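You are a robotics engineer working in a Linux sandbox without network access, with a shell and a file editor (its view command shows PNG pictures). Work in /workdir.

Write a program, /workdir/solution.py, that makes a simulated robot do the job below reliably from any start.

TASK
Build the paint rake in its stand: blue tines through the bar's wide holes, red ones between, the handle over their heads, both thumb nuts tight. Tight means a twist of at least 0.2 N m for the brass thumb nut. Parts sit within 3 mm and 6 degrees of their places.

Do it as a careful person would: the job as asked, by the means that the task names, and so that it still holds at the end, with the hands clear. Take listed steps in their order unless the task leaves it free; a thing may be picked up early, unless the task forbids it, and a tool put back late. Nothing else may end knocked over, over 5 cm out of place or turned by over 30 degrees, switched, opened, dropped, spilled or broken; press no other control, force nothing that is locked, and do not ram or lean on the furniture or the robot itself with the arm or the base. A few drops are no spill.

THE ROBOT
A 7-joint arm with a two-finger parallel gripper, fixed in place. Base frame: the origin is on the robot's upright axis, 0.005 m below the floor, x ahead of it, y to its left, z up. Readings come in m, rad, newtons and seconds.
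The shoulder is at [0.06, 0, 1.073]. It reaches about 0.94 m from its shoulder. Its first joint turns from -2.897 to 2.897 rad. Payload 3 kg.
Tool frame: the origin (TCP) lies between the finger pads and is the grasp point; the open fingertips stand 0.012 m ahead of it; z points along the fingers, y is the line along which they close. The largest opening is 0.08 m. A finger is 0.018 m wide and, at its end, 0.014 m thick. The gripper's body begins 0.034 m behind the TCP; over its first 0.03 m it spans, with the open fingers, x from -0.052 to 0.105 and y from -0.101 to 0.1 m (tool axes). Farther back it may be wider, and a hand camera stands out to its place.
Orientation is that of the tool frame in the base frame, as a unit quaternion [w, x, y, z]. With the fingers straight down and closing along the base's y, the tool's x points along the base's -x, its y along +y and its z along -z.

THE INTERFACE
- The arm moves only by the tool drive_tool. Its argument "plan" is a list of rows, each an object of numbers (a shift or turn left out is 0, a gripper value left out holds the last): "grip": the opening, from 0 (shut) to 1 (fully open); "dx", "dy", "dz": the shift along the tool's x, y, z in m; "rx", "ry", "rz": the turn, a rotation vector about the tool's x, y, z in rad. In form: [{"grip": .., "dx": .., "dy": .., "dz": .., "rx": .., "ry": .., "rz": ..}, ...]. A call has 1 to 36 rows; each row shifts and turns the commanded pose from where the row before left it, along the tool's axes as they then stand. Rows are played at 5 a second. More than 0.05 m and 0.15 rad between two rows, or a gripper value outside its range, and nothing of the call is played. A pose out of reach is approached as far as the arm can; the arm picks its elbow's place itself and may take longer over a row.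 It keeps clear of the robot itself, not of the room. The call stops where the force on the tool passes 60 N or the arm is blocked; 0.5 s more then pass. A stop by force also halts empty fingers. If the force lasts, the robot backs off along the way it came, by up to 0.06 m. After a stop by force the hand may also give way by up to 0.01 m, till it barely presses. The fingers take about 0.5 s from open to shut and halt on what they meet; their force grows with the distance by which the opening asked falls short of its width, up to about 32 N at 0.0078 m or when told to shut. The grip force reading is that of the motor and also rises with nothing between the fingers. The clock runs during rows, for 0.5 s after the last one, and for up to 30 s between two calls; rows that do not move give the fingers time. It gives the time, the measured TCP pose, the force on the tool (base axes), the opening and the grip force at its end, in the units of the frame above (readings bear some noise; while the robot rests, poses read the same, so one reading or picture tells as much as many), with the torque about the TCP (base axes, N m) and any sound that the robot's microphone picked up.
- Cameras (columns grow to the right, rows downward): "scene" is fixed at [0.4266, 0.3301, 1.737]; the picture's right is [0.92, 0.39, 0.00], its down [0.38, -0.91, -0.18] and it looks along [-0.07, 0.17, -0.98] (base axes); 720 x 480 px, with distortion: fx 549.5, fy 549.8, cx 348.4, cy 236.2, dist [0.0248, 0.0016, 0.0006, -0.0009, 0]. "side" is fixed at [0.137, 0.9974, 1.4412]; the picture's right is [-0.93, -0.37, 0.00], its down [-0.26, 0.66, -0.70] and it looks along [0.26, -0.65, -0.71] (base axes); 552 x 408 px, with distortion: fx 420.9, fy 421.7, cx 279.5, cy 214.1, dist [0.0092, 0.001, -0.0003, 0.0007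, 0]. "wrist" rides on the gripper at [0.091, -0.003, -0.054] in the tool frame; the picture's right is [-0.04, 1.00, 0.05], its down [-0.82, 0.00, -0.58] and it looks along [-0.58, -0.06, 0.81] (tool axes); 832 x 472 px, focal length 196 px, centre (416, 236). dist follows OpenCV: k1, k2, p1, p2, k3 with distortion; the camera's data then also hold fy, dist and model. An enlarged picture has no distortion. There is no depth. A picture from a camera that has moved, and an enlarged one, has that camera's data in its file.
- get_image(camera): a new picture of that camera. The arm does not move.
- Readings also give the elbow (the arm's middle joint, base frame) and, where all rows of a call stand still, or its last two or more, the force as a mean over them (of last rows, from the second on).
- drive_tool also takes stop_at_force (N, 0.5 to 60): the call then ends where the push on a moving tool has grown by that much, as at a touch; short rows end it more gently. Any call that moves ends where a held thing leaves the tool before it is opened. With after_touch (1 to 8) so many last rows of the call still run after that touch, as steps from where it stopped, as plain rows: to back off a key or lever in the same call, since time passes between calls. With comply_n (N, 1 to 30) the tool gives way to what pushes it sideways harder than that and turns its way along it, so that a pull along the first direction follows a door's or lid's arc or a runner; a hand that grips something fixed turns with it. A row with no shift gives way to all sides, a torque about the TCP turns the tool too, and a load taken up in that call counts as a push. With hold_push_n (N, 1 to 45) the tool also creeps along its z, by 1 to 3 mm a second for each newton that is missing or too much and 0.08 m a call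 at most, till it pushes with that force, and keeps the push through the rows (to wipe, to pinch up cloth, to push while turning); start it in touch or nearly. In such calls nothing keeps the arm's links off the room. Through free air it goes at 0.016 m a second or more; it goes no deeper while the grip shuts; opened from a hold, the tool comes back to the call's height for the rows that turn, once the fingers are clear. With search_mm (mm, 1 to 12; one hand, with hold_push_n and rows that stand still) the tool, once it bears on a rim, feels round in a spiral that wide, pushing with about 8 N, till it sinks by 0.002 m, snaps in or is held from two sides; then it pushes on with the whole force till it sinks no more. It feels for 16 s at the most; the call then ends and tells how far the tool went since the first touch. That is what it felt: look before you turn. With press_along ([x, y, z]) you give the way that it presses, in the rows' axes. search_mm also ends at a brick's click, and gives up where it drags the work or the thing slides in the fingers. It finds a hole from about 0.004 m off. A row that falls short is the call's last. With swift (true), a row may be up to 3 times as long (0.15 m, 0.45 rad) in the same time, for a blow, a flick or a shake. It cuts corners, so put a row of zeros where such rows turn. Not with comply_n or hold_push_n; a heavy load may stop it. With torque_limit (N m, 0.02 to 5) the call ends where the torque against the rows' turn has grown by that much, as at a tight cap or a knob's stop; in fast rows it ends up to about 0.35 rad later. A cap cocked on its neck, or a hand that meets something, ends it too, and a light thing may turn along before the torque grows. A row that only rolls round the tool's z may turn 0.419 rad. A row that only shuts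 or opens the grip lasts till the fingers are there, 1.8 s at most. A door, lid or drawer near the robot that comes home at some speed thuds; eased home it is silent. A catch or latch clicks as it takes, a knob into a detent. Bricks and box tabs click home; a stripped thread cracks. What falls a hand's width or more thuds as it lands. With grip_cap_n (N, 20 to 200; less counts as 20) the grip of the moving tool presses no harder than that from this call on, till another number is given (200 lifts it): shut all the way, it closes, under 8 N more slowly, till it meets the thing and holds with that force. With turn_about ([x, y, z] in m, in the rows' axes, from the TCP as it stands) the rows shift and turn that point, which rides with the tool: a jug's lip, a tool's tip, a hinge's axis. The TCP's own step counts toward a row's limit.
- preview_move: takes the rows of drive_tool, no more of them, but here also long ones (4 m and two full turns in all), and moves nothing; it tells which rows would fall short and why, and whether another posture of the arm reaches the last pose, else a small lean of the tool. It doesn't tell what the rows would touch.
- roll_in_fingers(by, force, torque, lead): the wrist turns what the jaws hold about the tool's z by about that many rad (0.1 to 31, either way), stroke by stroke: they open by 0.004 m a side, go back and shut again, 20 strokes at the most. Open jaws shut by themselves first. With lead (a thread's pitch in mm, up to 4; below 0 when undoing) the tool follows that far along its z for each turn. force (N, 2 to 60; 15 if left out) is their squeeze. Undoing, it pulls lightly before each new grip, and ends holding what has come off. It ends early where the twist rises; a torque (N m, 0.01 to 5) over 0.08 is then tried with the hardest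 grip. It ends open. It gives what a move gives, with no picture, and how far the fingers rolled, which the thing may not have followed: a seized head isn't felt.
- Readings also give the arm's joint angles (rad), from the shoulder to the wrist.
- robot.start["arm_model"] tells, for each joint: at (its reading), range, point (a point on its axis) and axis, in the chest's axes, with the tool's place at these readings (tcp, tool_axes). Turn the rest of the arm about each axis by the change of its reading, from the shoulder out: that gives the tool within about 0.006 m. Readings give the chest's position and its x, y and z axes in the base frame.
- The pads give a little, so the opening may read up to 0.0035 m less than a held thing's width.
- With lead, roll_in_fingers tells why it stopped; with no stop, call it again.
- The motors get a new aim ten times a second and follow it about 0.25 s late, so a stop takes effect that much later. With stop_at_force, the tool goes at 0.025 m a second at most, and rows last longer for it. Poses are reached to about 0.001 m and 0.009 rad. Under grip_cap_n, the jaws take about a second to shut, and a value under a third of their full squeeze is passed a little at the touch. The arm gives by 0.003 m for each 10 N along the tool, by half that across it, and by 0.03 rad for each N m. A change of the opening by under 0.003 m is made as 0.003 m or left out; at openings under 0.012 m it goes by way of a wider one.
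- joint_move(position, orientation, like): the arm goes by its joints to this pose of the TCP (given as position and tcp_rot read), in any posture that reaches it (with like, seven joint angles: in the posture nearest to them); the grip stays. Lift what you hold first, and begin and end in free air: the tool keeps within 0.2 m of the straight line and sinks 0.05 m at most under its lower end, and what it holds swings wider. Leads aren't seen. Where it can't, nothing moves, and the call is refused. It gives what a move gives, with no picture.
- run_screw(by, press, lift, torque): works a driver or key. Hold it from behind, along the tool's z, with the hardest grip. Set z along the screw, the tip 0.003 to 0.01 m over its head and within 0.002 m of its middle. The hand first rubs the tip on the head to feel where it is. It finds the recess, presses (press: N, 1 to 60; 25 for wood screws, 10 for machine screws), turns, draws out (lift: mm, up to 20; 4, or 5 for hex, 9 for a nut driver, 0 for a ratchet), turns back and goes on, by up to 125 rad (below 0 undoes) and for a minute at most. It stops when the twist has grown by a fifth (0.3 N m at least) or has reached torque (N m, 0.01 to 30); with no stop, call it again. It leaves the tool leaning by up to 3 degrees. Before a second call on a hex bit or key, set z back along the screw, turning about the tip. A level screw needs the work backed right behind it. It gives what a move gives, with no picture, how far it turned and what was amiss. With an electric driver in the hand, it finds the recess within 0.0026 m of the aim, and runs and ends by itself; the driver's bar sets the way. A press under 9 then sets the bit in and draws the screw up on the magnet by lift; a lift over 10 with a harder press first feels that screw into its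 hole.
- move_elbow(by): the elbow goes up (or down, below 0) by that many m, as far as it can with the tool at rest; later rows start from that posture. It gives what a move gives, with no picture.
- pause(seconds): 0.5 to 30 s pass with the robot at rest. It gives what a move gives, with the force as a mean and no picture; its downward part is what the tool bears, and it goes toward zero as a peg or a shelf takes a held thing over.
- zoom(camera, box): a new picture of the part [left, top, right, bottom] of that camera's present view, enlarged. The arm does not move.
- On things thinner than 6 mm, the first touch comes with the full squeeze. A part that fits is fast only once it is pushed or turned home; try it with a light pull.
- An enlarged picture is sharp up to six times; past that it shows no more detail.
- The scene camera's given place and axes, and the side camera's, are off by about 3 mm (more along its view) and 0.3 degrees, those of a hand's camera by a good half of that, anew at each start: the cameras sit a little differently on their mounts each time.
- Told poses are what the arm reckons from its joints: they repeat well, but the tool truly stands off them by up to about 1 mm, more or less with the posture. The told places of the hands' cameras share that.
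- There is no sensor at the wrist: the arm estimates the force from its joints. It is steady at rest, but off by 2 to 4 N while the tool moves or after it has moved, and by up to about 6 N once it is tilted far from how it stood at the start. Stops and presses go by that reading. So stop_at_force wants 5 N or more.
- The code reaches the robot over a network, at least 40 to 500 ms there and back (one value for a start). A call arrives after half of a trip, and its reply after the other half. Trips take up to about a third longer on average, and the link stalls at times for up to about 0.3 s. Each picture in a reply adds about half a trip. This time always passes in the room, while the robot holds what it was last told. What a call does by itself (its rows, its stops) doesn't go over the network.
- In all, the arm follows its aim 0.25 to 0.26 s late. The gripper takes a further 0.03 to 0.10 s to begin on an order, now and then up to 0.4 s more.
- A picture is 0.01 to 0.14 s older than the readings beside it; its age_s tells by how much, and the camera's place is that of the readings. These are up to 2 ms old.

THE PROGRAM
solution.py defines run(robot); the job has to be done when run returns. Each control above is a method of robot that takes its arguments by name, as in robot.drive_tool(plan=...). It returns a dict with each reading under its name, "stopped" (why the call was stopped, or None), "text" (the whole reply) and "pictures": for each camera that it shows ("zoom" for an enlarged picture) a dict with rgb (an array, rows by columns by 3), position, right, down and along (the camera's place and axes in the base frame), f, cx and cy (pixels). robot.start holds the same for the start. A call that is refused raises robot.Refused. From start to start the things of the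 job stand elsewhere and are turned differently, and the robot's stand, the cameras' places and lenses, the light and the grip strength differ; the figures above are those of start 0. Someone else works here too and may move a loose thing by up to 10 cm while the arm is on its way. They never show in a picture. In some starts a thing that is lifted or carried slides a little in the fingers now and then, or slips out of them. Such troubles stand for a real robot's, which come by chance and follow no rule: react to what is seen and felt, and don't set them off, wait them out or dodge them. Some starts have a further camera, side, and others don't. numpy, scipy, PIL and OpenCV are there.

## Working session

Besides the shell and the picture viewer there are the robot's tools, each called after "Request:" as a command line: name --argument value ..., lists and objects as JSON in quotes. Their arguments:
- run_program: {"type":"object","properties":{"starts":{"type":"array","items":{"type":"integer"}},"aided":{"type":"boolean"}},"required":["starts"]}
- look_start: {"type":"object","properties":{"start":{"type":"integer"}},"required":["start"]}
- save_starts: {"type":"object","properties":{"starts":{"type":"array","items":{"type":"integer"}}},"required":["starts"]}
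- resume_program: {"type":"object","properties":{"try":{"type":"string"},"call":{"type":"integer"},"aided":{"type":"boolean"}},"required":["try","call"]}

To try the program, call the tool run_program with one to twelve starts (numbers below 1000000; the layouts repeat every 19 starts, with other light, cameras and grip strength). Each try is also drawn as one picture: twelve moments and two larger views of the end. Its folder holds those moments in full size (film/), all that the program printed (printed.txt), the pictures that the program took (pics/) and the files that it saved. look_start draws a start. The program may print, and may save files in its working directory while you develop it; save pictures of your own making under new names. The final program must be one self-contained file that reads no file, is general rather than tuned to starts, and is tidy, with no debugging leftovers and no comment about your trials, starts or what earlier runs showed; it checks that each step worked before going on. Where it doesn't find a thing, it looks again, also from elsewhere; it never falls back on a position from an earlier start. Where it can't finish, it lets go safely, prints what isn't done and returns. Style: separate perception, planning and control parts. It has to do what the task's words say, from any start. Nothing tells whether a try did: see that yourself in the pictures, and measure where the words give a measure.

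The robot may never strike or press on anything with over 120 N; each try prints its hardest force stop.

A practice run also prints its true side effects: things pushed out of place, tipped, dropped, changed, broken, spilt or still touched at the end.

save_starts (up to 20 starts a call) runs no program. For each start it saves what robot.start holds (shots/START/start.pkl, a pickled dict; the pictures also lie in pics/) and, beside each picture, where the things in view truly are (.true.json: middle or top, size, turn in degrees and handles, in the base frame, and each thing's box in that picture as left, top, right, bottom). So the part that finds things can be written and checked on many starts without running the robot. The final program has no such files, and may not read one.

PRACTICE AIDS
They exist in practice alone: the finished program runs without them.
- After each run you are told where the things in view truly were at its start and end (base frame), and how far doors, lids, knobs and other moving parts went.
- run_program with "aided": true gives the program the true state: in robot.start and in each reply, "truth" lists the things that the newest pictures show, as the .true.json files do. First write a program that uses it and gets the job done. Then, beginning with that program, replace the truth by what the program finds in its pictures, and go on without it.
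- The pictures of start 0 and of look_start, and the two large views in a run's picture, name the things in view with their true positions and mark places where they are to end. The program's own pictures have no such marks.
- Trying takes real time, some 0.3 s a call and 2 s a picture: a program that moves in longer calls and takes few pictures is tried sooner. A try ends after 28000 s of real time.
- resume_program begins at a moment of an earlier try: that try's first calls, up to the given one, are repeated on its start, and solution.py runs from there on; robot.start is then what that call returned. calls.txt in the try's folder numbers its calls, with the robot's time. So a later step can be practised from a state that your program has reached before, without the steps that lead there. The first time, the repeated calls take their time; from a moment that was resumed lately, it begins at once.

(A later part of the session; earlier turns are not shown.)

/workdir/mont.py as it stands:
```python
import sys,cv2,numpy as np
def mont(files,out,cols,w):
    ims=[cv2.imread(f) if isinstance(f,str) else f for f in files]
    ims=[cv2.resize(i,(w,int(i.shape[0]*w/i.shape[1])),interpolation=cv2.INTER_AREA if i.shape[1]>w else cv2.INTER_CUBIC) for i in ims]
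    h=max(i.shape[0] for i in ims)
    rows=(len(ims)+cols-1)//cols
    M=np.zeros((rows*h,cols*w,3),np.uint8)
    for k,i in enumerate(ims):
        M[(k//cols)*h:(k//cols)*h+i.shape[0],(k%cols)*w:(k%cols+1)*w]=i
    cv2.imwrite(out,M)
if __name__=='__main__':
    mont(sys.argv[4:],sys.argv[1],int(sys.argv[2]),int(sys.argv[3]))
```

View /workdir/v/m1.png

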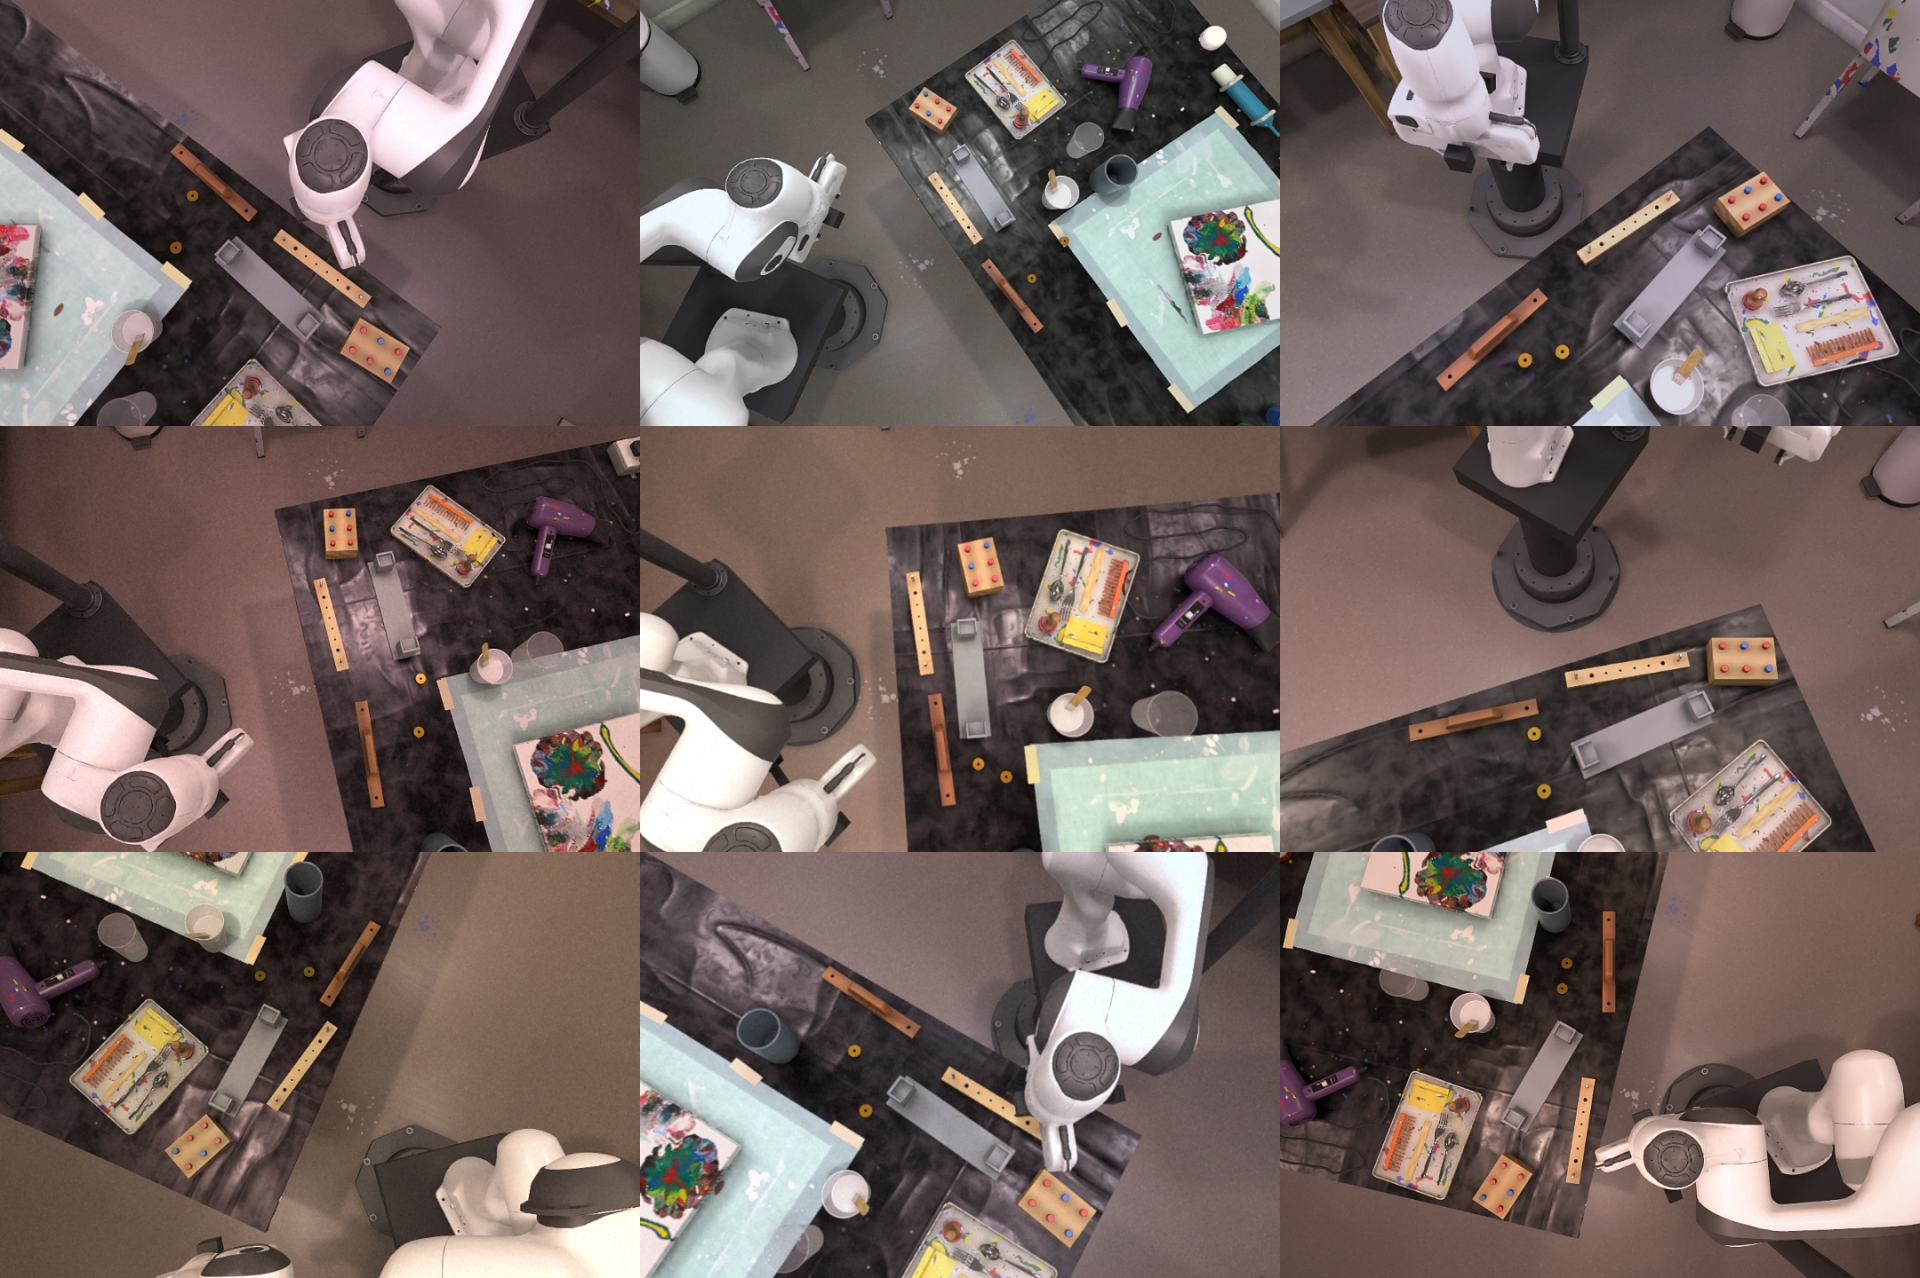

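View /workdir/v/m2.png

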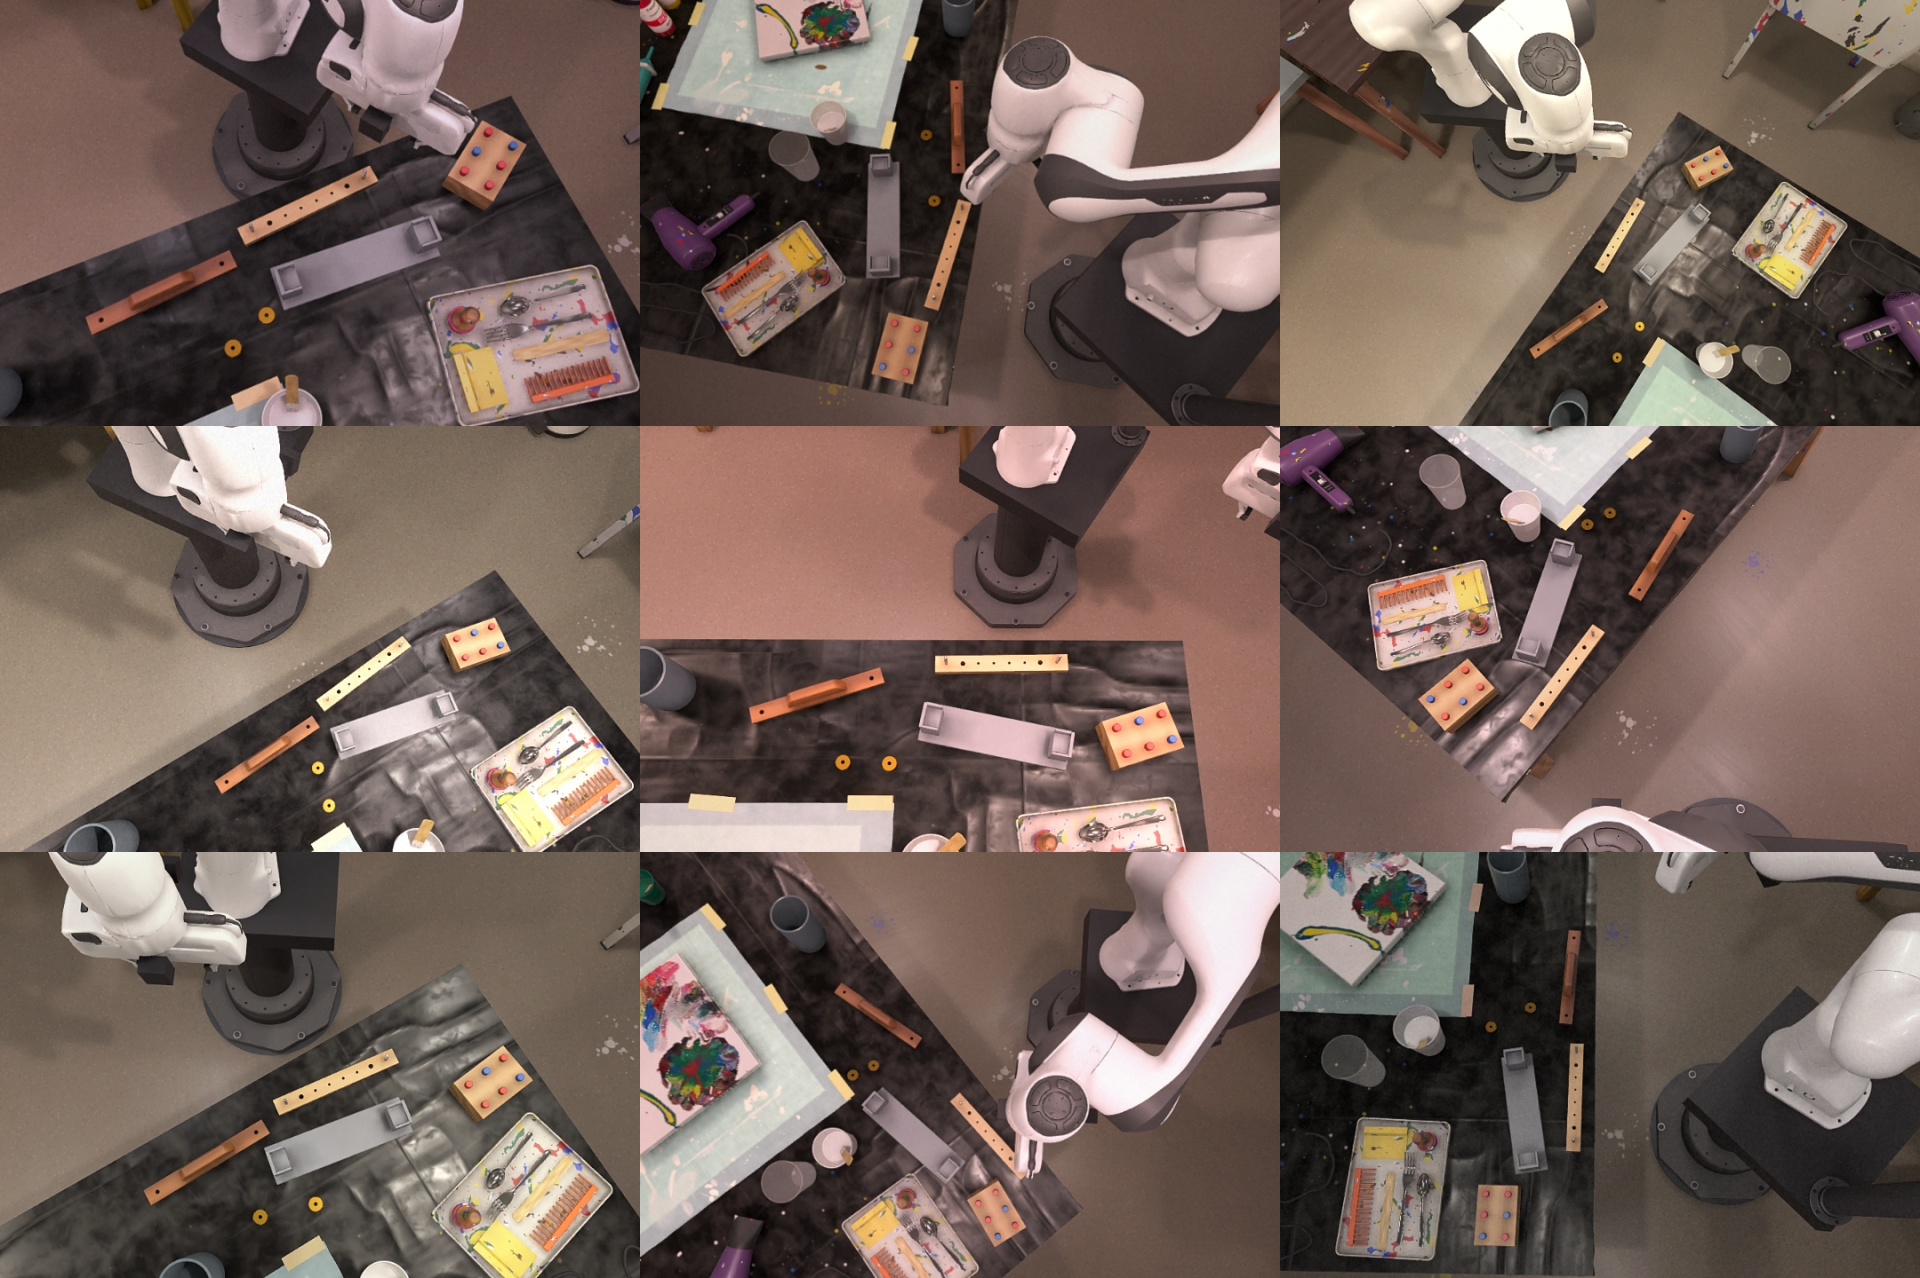

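```bash
cd /workdir && grep -E "^==|rake stand|rake bar|wrist " dump.txt | cut -c1-130; grep -vE "^==|rake|tine|nut|scene|wrist|side" dump.txt | grep "^      " | awk -F'[' '{print $1}' | sort | uniq -c; grep -c "blue tine" dump.txt; grep -c "red tine" dump.txt
```

```text
==  0 [0.5252, 0.193, 1.0364] [0.0, 0.001, 1.0, 0.0] ['scene', 'wrist', 'side']
    wrist 11 [0.435 0.19  1.091] [ 0.58 -0.06 -0.82] 195.5 (472, 832, 3)
       grey rake stand [0.459, 0.591, 0.756] [0.236, 0.063, 0.059] -28.0 0 [0.726, 0.785] {}
       rake bar [0.61, 0.335, 0.748] [0.216, 0.027, 0.044] 145.0 0 [0.726, 0.77] {}
==  1 [0.4135, 0.2539, 1.1224] [0.0, 0.0, 1.0, 0.0] ['scene', 'wrist', 'side']
    wrist 13 [0.32  0.25  1.178] [ 0.6  -0.05 -0.8 ] 197.5 (472, 832, 3)
       grey rake stand [0.571, 0.33, 0.855] [0.262, 0.07, 0.061] -63.0 0 [0.824, 0.886] {}
       rake bar [0.452, 0.329, 0.847] [0.24, 0.03, 0.046] -58.0 0 [0.824, 0.87] {}
==  2 [0.1157, 0.3714, 0.9698] [0.0, 0.0, 1.0, 0.0] ['scene', 'wrist', 'side']
    wrist 12 [0.027 0.376 1.023] [ 0.55  0.04 -0.84] 236.2 (472, 832, 3)
       grey rake stand [0.388, 0.603, 0.749] [0.242, 0.065, 0.058] -34.0 0 [0.72, 0.778] {}
       rake bar [0.343, 0.526, 0.742] [0.221, 0.028, 0.043] -33.0 0 [0.72, 0.764] {}
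==  3 [0.4234, 0.1632, 1.1412] [0.0, 0.0, 1.0, 0.0] ['scene', 'wrist', 'side']
    wrist 11 [0.34  0.164 1.193] [ 0.5   0.02 -0.86] 219.0 (472, 832, 3)
       grey rake stand [0.464, 0.527, 0.826] [0.287, 0.077, 0.068] -31.0 0 [0.792, 0.86] {}
       rake bar [0.346, 0.417, 0.818] [0.263, 0.033, 0.051] -44.0 0 [0.792, 0.843] {}
==  4 [0.3871, 0.171, 1.0049] [0.0, 0.0, 1.0, 0.0] ['scene', 'wrist', 'side']
    wrist 11 [0.298 0.173 1.06 ] [ 0.61  0.03 -0.79] 229.2 (472, 832, 3)
       grey rake stand [0.38, 0.692, 0.774] [0.251, 0.067, 0.063] -32.0 0 [0.743, 0.806] {}
       rake bar [0.303, 0.555, 0.767] [0.23, 0.029, 0.047] -31.0 0 [0.743, 0.79] {}
==  5 [0.4509, 0.1415, 1.1365] [0.001, 0.0, 1.0, 0.0] ['scene', 'wrist', 'side']
    wrist 11 [0.359 0.14  1.192] [ 0.53 -0.01 -0.85] 236.7 (472, 832, 3)
       grey rake stand [0.48, 0.446, 0.887] [0.256, 0.068, 0.069] -40.0 0 [0.852, 0.921] {}
       rake bar [0.311, 0.455, 0.878] [0.234, 0.029, 0.052] -36.0 0 [0.852, 0.904] {}
==  6 [0.0077, 0.499, 1.0882] [0.0, 0.0, 1.0, 0.0] ['scene', 'wrist', 'side']
    wrist 12 [-0.084  0.505  1.141] [ 0.61  0.07 -0.79] 238.6 (472, 832, 3)
       grey rake stand [0.484, 0.583, 0.853] [0.269, 0.072, 0.071] -35.0 0 [0.817, 0.888] {}
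       rake bar [0.393, 0.496, 0.844] [0.246, 0.031, 0.053] -48.0 0 [0.817, 0.87] {}
==  7 [0.0918, 0.5489, 1.045] [0.0, -0.001, 1.0, 0.0] ['scene', 'wrist', 'side']
    wrist 12 [0.006 0.543 1.099] [ 0.61  0.05 -0.79] 238.9 (472, 832, 3)
       grey rake stand [0.483, 0.457, 0.83] [0.274, 0.073, 0.067] -41.0 0 [0.797, 0.864] {}
       rake bar [0.44, 0.333, 0.822] [0.251, 0.031, 0.051] -50.0 0 [0.797, 0.847] {}
==  8 [0.266, 0.4924, 1.1419] [0.0, 0.0, 1.0, 0.0] ['scene', 'wrist', 'side']
    wrist 16 [0.18  0.492 1.196] [ 0.56 -0.   -0.83] 212.3 (472, 832, 3)
       grey rake stand [0.427, 0.474, 0.916] [0.287, 0.077, 0.076] -41.0 0 [0.878, 0.954] {}
       rake bar [0.322, 0.437, 0.906] [0.263, 0.033, 0.057] -38.0 0 [0.878, 0.935] {}
==  9 [0.1723, 0.3722, 1.0387] [0.0, 0.001, 1.0, 0.0] ['scene', 'wrist', 'side']
    wrist 12 [0.085 0.378 1.092] [ 0.63  0.   -0.78] 206.7 (472, 832, 3)
       grey rake stand [0.376, 0.548, 0.789] [0.288, 0.077, 0.064] 129.0 0 [0.757, 0.821] {}
       rake bar [0.214, 0.505, 0.781] [0.264, 0.033, 0.048] -30.0 0 [0.757, 0.805] {}
==  10 [0.2948, 0.4283, 1.1735] [0.0, 0.0, 1.0, 0.0] ['scene', 'wrist', 'side']
    wrist 15 [0.203 0.425 1.229] [ 0.6   0.01 -0.8 ] 245.2 (472, 832, 3)
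       grey rake stand [0.417, 0.479, 0.913] [0.288, 0.077, 0.069] -38.0 0 [0.878, 0.947] {}
       rake bar [0.374, 0.354, 0.904] [0.264, 0.033, 0.052] -30.0 0 [0.878, 0.93] {}
==  11 [0.3831, 0.168, 1.05] [0.0, 0.0, 1.0, 0.0] ['scene', 'wrist', 'side']
    wrist 14 [0.293 0.172 1.102] [ 0.59  0.04 -0.8 ] 206.3 (472, 832, 3)
       grey rake stand [0.547, 0.35, 0.83] [0.259, 0.069, 0.06] -42.0 0 [0.799, 0.86] {}
       rake bar [0.393, 0.306, 0.822] [0.237, 0.03, 0.045] -62.0 0 [0.799, 0.845] {}
==  12 [0.3851, 0.3563, 1.1295] [0.0, -0.001, 1.0, 0.0] ['scene', 'wrist', 'side']
    wrist 11 [0.296 0.354 1.182] [ 0.49 -0.05 -0.87] 225.8 (472, 832, 3)
       grey rake stand [0.499, 0.602, 0.817] [0.238, 0.064, 0.066] -39.0 0 [0.784, 0.85] {}
       rake bar [0.484, 0.467, 0.809] [0.218, 0.027, 0.05] -27.0 0 [0.784, 0.834] {}
==  13 [0.2445, 0.3593, 1.0202] [0.0, 0.0, 1.0, 0.0] ['scene', 'wrist', 'side']
    wrist 11 [0.151 0.356 1.074] [ 0.59  0.03 -0.81] 233.2 (472, 832, 3)
       grey rake stand [0.345, 0.649, 0.716] [0.237, 0.063, 0.054] -45.0 0 [0.689, 0.743] {}
       rake bar [0.278, 0.558, 0.709] [0.217, 0.027, 0.041] -27.0 0 [0.689, 0.729] {}
==  14 [0.231, 0.51, 1.1777] [0.0, 0.0, 1.0, 0.0] ['scene', 'wrist', 'side']
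    wrist 12 [0.143 0.509 1.232] [ 0.55  0.02 -0.84] 213.3 (472, 832, 3)
       grey rake stand [0.701, 0.316, 0.951] [0.272, 0.073, 0.076] -68.0 0 [0.913, 0.989] {}
       rake bar [0.581, 0.252, 0.942] [0.249, 0.031, 0.057] -55.0 0 [0.913, 0.97] {}
==  15 [0.1596, 0.3963, 1.0491] [0.0, 0.0, 1.0, 0.0] ['scene', 'wrist', 'side']
    wrist 11 [0.069 0.392 1.102] [ 0.53  0.02 -0.85] 201.9 (472, 832, 3)
       grey rake stand [0.6, 0.527, 0.749] [0.267, 0.071, 0.06] -14.0 0 [0.719, 0.779] {}
       rake bar [0.446, 0.485, 0.741] [0.244, 0.031, 0.045] -33.0 0 [0.719, 0.764] {}
==  16 [0.4036, 0.0113, 1.1379] [0.0, 0.002, 1.0, 0.0] ['scene', 'wrist', 'side']
    wrist 11 [0.319 0.01  1.187] [ 0.51 -0.06 -0.86] 247.0 (472, 832, 3)
       grey rake stand [0.594, 0.247, 0.817] [0.27, 0.072, 0.064] -66.0 0 [0.785, 0.849] {}
       rake bar [0.485, 0.236, 0.809] [0.247, 0.031, 0.048] -63.0 0 [0.785, 0.833] {}
==  17 [0.3405, 0.4443, 1.071] [0.0, 0.0, 1.0, 0.0] ['scene', 'wrist', 'side']
    wrist 15 [0.255 0.439 1.124] [ 0.55  0.03 -0.83] 197.5 (472, 832, 3)
       grey rake stand [0.572, 0.514, 0.829] [0.272, 0.073, 0.066] -36.0 0 [0.796, 0.862] {}
       rake bar [0.39, 0.499, 0.821] [0.249, 0.031, 0.049] -43.0 0 [0.796, 0.845] {}
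==  18 [0.3764, 0.0538, 1.1128] [-0.001, 0.0, 1.0, 0.0] ['scene', 'wrist', 'side']
    wrist 11 [0.286 0.055 1.167] [ 0.57  0.04 -0.82] 216.4 (472, 832, 3)
       grey rake stand [0.365, 0.473, 0.798] [0.231, 0.062, 0.067] -36.0 0 [0.765, 0.831] {}
       rake bar [0.318, 0.381, 0.79] [0.212, 0.026, 0.05] -46.0 0 [0.765, 0.815] {}
      1        fork 
      5        rubber dabber 
      3        teaspoon 
      1        tool tray 
      3        white-tipped stir stick 
38
76
```

```bash
cd /workdir && cat > solution.py <<'E'
import numpy as np, pickle
from scipy.spatial.transform import Rotation as Rot

def rot_of(q): return Rot.from_quat([q[1],q[2],q[3],q[0]]).as_matrix()
def down(yaw):
    c,s=np.cos(yaw),np.sin(yaw)
    return np.array([[-c,-s,0],[-s,c,0],[0,0,-1.]])
def proj(p,X):
    d=np.array(X)-p['position']
    return np.array([p['cx']+p['f']*(d@p['right'])/(d@p['along']),p['cy']+p['f']*(d@p['down'])/(d@p['along'])])
def run(robot):
    r=robot.start
    print(r['truth'])
    T=r['truth']
    if isinstance(T,dict): T=T['things']
    def get(n): return [t for t in T if n in t['name']]
    def go(r,pos,R,**k):
        p0=np.array(r['position']);R0=rot_of(r['tcp_rot'])
        rv=Rot.from_matrix(R0.T@R).as_rotvec()
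        n=int(max(np.linalg.norm(pos-p0)/0.04,np.linalg.norm(rv)/0.14))+1
        rows=[];Rc=R0
        for i in range(n):
            d=Rc.T@(pos-p0)/n
            rows.append(dict(dx=d[0],dy=d[1],dz=d[2],rx=rv[0]/n,ry=rv[1]/n,rz=rv[2]/n))
            Rc=Rc@Rot.from_rotvec(rv/n).as_matrix()
        r=robot.drive_tool(plan=rows,**k)
        print(pos,r['text'],list(r['pictures']))
        return r
    for n,h in [('stand',70),('bar',50),('handle',50),('nut',14),('blue',40)]:
        for cam in ['side','scene']:
            u=proj(r['pictures'][cam],get(n)[0]['centre'])
            z=robot.zoom(camera=cam,box=[int(u[0]-h*1.4),int(u[1]-h),int(u[0]+h*1.4),min(int(u[1]+h),407 if cam=='side' else 479)])
            print(z['text'],{k:(v if k!='rgb' else v.shape) for k,v in z['pictures']['zoom'].items()})
    for n in ['stand','bar','handle','nut','blue']:
        t=get(n)[0]
        yaw=np.radians(t['yaw'] if n in('stand','bar','handle') else -30)
        yaw=(yaw+np.pi/2)%np.pi
        c=np.array(t['centre']);c[2]=t['foot_top_z'][1]+0.04
        r=go(r,c+[0,0,0.1],down(yaw))
        r=go(r,c,down(yaw))
        z=robot.zoom(camera='wrist',box=[216,80,616,320])
        print(z['text'],{k:(v if k!='rgb' else v.shape) for k,v in z['pictures']['zoom'].items()})
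        r=go(r,c+[0,0,0.1],down(yaw))
    print(robot.get_image(camera='wrist')['text'])
    print(robot.preview_move(plan=[dict(dx=-0.5)])['text'])
    print(robot.pause(seconds=0.5)['text'])
E
```

```text
(no output)
```

Request:
run_program --starts '[0]' --aided true

```text
start 0: the program ran to its end; ended at 33 s after 33 calls; force stops 0; side effects: none; picture: runs/002_start0/film.png
truly, at the start (base frame, m): grey rake stand middle [0.459, 0.591, 0.756], turned -28.0 degrees; rake bar middle [0.61, 0.335, 0.748], turned 145.0 degrees; broad blue tine middle [0.248, 0.681, 0.757], turned -91.0 degrees; fine red tine middle [0.224, 0.708, 0.757], turned 120.0 degrees; fine red tine middle [0.272, 0.655, 0.757], turned -164.0 degrees; fine red tine middle [0.277, 0.708, 0.757], turned 4.0 degrees; fine red tine middle [0.301, 0.682, 0.757], turned 27.0 degrees; broad blue tine middle [0.253, 0.735, 0.757], turned 152.0 degrees; rake handle middle [0.342, 0.478, 0.745], turned -34.0 degrees; brass thumb nut middle [0.67, 0.47, 0.733], turned -23.0 degrees; brass thumb nut middle [0.619, 0.545, 0.733], turned 6.0 degrees
truly, at the end (base frame, m): grey rake stand middle [0.459, 0.591, 0.756], turned -28.0 degrees; rake bar middle [0.61, 0.335, 0.748], turned 145.0 degrees; broad blue tine middle [0.248, 0.681, 0.757], turned -91.0 degrees; fine red tine middle [0.224, 0.708, 0.757], turned 120.0 degrees; fine red tine middle [0.272, 0.655, 0.757], turned -164.0 degrees; fine red tine middle [0.277, 0.708, 0.757], turned 4.0 degrees; fine red tine middle [0.301, 0.682, 0.757], turned 27.0 degrees; broad blue tine middle [0.253, 0.735, 0.757], turned 152.0 degrees; rake handle middle [0.342, 0.478, 0.745], turned -34.0 degrees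; brass thumb nut middle [0.67, 0.47, 0.733], turned -23.0 degrees; brass thumb nut middle [0.619, 0.545, 0.733], turned 6.0 degrees; tine block middle [0.263, 0.695, 0.749], turned -47.0 degrees; teaspoon middle [0.402, 0.77, 0.736], turned 6.0 degrees; clean stir stick middle [0.394, 0.838, 0.731], turned 3.0 degrees; fork middle [0.42, 0.807, 0.739], turned 2.0 degrees; tool tray middle [0.439, 0.828, 0.733], turned 2.0 degrees

grip_force: 0.1
joint angles: [0.522, 0.956, 0.218, 1.11, -0.199, 1.098, -0.305]
elbow: [0.3151, 0.167, 1.1899]
joints allow a turn about the tool's z of: [2.618, -3.491]
chest position: [-0.0001, -0.0001, 1.073]
chest axes: [[1.0, 0.0, -0.0001], [0.0, 1.0, 0.0], [0.0001, 0.0, 1.0]] []
[0.248 0.681 0.923] clock: 27.9
position: [0.2482, 0.6799, 0.9232]
tcp_rot: [-0.002, -0.5, 0.866, 0.0]
wrist_force: [-0.6, 1.0, 1.2]
moment: [-0.21, 0.19, 0.18]
opening: 0.0799
grip_force: 0.1
joint angles: [1.028, 0.667, 0.34, 1.525, -0.248, 0.995, 0.391]
elbow: [0.1691, 0.2341, 1.2732]
joints allow a turn about the tool's z of: [1.92, -4.363]
chest position: [-0.0001, -0.0001, 1.073]
chest axes: [[1.0, 0.0, 0.0], [0.0, 1.0, 0.0], [0.0, 0.0, 1.0]] []
[0.248 0.681 0.823] clock: 29.9
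position: [0.2481, 0.6824, 0.8226]
tcp_rot: [0.003, -0.5, 0.866, 0.0]
wrist_force: [0.8, 0.2, 1.7]
moment: [0.07, 0.16, 0.21]
opening: 0.0799
grip_force: 0.0
joint angles: [1.061, 0.827, 0.297, 1.525, -0.302, 0.831, 0.424]
elbow: [0.1789, 0.2608, 1.2287]
joints allow a turn about the tool's z of: [2.269, -4.363]
chest position: [-0.0001, -0.0001, 1.073]
chest axes: [[1.0, 0.0, 0.0], [0.0, 1.0, 0.0], [0.0, 0.0, 1.0]] []
1.97 times; it has an f, cx and cy of its own {'position': array([0.2051, 0.6026, 0.8766]), 'right': array([-0.8464,  0.5302, -0.0503]), 'down': array([0.4069, 0.7048, 0.5811]), 'along': array([ 0.3436,  0.4714, -0.8123]), 'f': 384.6, 'cx': 416.0, 'cy': 306.8, 'age_s': 0.034, 'rgb': (472, 832, 3)}
[0.248 0.681 0.923] clock: 31.4
position: [0.248, 0.6805, 0.9231]
tcp_rot: [0.001, -0.5, 0.866, 0.002]
wrist_force: [1.2, 1.4, 0.0]
moment: [-0.15, 0.17, 0.19]
opening: 0.0799
grip_force: 0.1
joint angles: [1.028, 0.665, 0.34, 1.531, -0.25, 0.986, 0.393]
elbow: [0.169, 0.2341, 1.2741]
joints allow a turn about the tool's z of: [1.92, -4.363]
chest position: [-0.0, -0.0, 1.073]
chest axes: [[1.0, 0.0, -0.0001], [0.0, 1.0, -0.0001], [0.0001, 0.0001, 1.0]] []
taken
would fall short: row 1 (row 1: the arm is stretched; short by 0.399 m and 0.0 rad; no clear posture reaches the last pose from here)
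clock: 33.0
position: [0.248, 0.6809, 0.9234]
tcp_rot: [0.001, -0.5, 0.866, 0.002]
wrist_force: [1.5, 1.0, 0.4]
mean force: [1.5, 1.06, 0.27]
moment: [-0.1, 0.18, 0.09]
opening: 0.0799
grip_force: 0.0
joint angles: [1.03, 0.665, 0.34, 1.529, -0.248, 0.988, 0.393]
elbow: [0.169, 0.2341, 1.2741]
chest position: [-0.0001, -0.0001, 1.073]
chest axes: [[1.0, 0.0, 0.0], [0.0, 1.0, 0.0], [0.0, 0.0, 1.0]]
```

```bash
cd /workdir; ls runs/* runs/002_start0/pics; head -c 3500 runs/002_start0/printed.txt; cat runs/002_start0/calls.txt | cut -c1-200 | head -20
```

```text
runs/002_start0:
calls.txt
film
film.png
pics
printed.txt
solution.py

runs/002_start0/pics:
000_scene.json
000_scene.png
000_side.json
000_side.png
000_wrist.json
000_wrist.png
001_zoom.json
001_zoom.png
002_zoom.json
002_zoom.png
003_zoom.json
003_zoom.png
004_zoom.json
004_zoom.png
005_zoom.json
005_zoom.png
006_zoom.json
006_zoom.png
007_zoom.json
007_zoom.png
008_zoom.json
008_zoom.png
009_zoom.json
009_zoom.png
010_zoom.json
010_zoom.png
014_zoom.json
014_zoom.png
019_zoom.json
019_zoom.png
024_zoom.json
024_zoom.png
029_zoom.json
029_zoom.png
034_zoom.json
034_zoom.png
036_wrist.json
036_wrist.png
[{'name': 'grey rake stand', 'centre': [0.459, 0.591, 0.756], 'size': [0.236, 0.063, 0.059], 'yaw': -28.0, 'tilt': 0, 'foot_top_z': [0.726, 0.785]}, {'name': 'rake bar', 'centre': [0.61, 0.335, 0.748], 'size': [0.216, 0.027, 0.044], 'yaw': 145.0, 'tilt': 0, 'foot_top_z': [0.726, 0.77]}, {'name': 'broad blue tine', 'centre': [0.248, 0.681, 0.757], 'size': [0.012, 0.012, 0.051], 'yaw': -91.0, 'tilt': 0, 'foot_top_z': [0.732, 0.783]}, {'name': 'fine red tine', 'centre': [0.224, 0.708, 0.757], 'size': [0.012, 0.012, 0.051], 'yaw': 120.0, 'tilt': 0, 'foot_top_z': [0.732, 0.783]}, {'name': 'fine red tine', 'centre': [0.272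, 0.655, 0.757], 'size': [0.012, 0.012, 0.051], 'yaw': -164.0, 'tilt': 0, 'foot_top_z': [0.732, 0.783]}, {'name': 'fine red tine', 'centre': [0.277, 0.708, 0.757], 'size': [0.012, 0.012, 0.051], 'yaw': 4.0, 'tilt': 0, 'foot_top_z': [0.732, 0.783]}, {'name': 'fine red tine', 'centre': [0.301, 0.682, 0.757], 'size': [0.012, 0.012, 0.051], 'yaw': 27.0, 'tilt': 0, 'foot_top_z': [0.732, 0.783]}, {'name': 'broad blue tine', 'centre': [0.253, 0.735, 0.757], 'size': [0.012, 0.012, 0.051], 'yaw': 152.0, 'tilt': 0, 'foot_top_z': [0.732, 0.783]}, {'name': 'rake handle', 'centre': [0.342, 0.478, 0.745], 'size': [0.216, 0.027, 0.037], 'yaw': -34.0, 'tilt': 0, 'foot_top_z': [0.726, 0.763]}, {'name': 'brass thumb nut', 'centre': [0.67, 0.47, 0.733], 'size': [0.023, 0.023, 0.013], 'yaw': -23.0, 'tilt': 0, 'foot_top_z': [0.726, 0.739]}, {'name': 'brass thumb nut', 'centre': [0.619, 0.545, 0.733], 'size': [0.023, 0.023, 0.013], 'yaw': 6.0, 'tilt': 0, 'foot_top_z': [0.726, 0.739]}]
2.82 times; it has an f, cx and cy of its own {'position': array([0.137 , 0.9974, 1.4412]), 'right': array([-0.9298, -0.3681,  0.    ]), 'down': array([-0.2631,  0.6645, -0.6994]), 'along': array([ 0.2574, -0.6503, -0.7147]), 'f': 1186.4, 'cx': 488.5, 'cy': 31.4, 'age_s': 0.043, 'rgb': (411, 552, 3)}
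3.45 times; it has an f, cx and cy of its own {'position': array([0.4266, 0.3301, 1.737 ]), 'right': array([0.9205, 0.3908, 0.    ]), 'down': array([ 0.3843, -0.9051, -0.1819]), 'along': array([-0.0711,  0.1674, -0.9833]), 'f': 1894.1, 'cx': 113.5, 'cy': 327.7, 'age_s': 0.056, 'rgb': (482, 720, 3)}
3.95 times; it has an f, cx and cy of its own {'position': array([0.137 , 0.9974, 1.4412]), 'right': array([-0.9298, -0.3681,  0.    ]), 'down': array([-0.2631,  0.6645, -0.6994]), 'along': array([ 0.2574, -0.6503, -0.7147]), 'f': 1660.8, 'cx': 589.5, 'cy': 331.5, 'age_s': 0.054, 'rgb': (411, 552, 3)}
4.84 times; it has an f, cx and cy of its own {'position': array([0.4266, 0.3301, 1.737 ]), 'right': array([0.9205, 0.3908, 0.    ]), 'down': array([ 0.3843, -0.9051, -0.1819]), 'along': array([-0.0711,  0.1674, -0.9833]), 'f': 2660.6, 'cx': -111.6, 'cy': -433.3, 'age_s': 0.044, 'rgb': (482, 720, 3)}
3.94 times; it has an f, cx and cy of its own {'position': array([0.137 , 0.9974, 1.4412]), 'right': array([-0.9298, -0.3681,  0.    ]), 'down': array([-0.2631,  0.6645, -0.6994]), 'along': array([ 0.2574, -0.6503, -0.7147]), 'f': 1659.8, 'cx': 277.9, 'cy': 44.3, 'age_s': 0.032, 'rgb': (411, 552, 3)}
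4.83 times; it has an f, cx and cy of its own {'position': array([0.4266, 0.3301, 1.737 ]), 'right': array([0.9205, 0.3908, 0.    ]), 'down': array([ 0.3843, -0.9051, -0.1819]), 'along': array([-0.0711,  0.1674, -0.9833]), 'f': 2651.8, 'cx': 414.7, 'cy': 208.3, 'age_s': 0.055, 'rgb': (482, 720, 3)}
14.17 times; it has an f, cx and cy of its own {'position': array([0.137 , 0.9974, 1.44121 0.1 s zoom
2 0.3 s zoom
3 0.6 s zoom
4 0.8 s zoom
5 1.1 s zoom
6 1.3 s zoom
7 1.6 s zoom
8 1.8 s zoom
9 2.0 s zoom
10 2.3 s zoom
11 5.5 s drive_tool
12 6.9 s drive_tool
13 7.1 s zoom
14 8.4 s drive_tool
15 10.7 s drive_tool
16 12.0 s drive_tool
17 12.1 s zoom
18 13.5 s drive_tool
19 16.0 s drive_tool
20 17.3 s drive_tool
```

View /workdir/runs/002_start0/film.png

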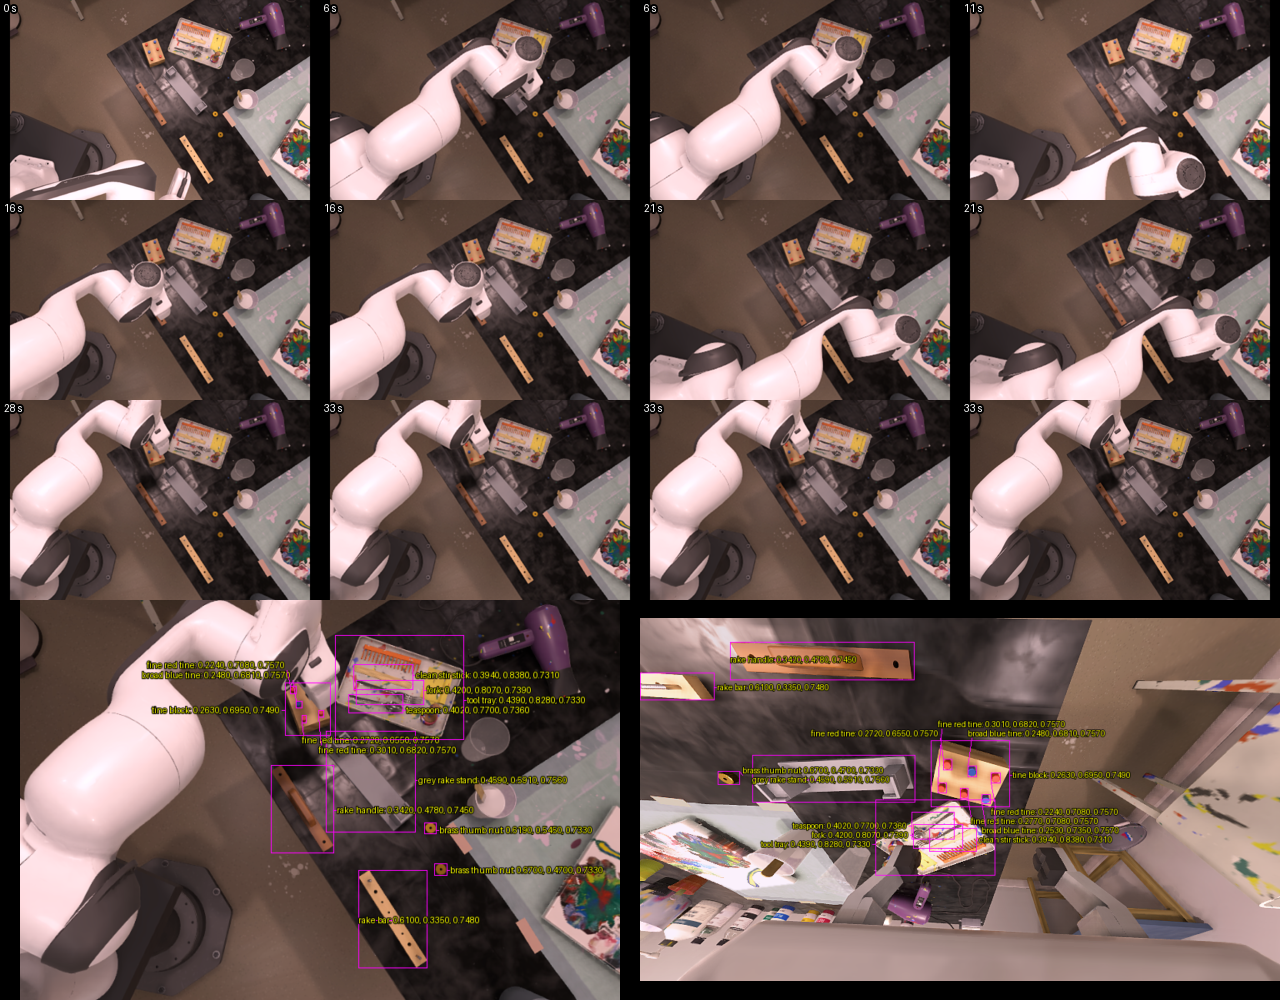

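```bash
cd /workdir && P=runs/002_start0/pics; python3 mont.py v/m1.png 3 600 $P/00{1,2,3,4,5,6,7,8,9}_zoom.png; python3 mont.py v/m2.png 2 832 $P/0{14,19,24,29,34}_zoom.png
```

```text
(no output)
```

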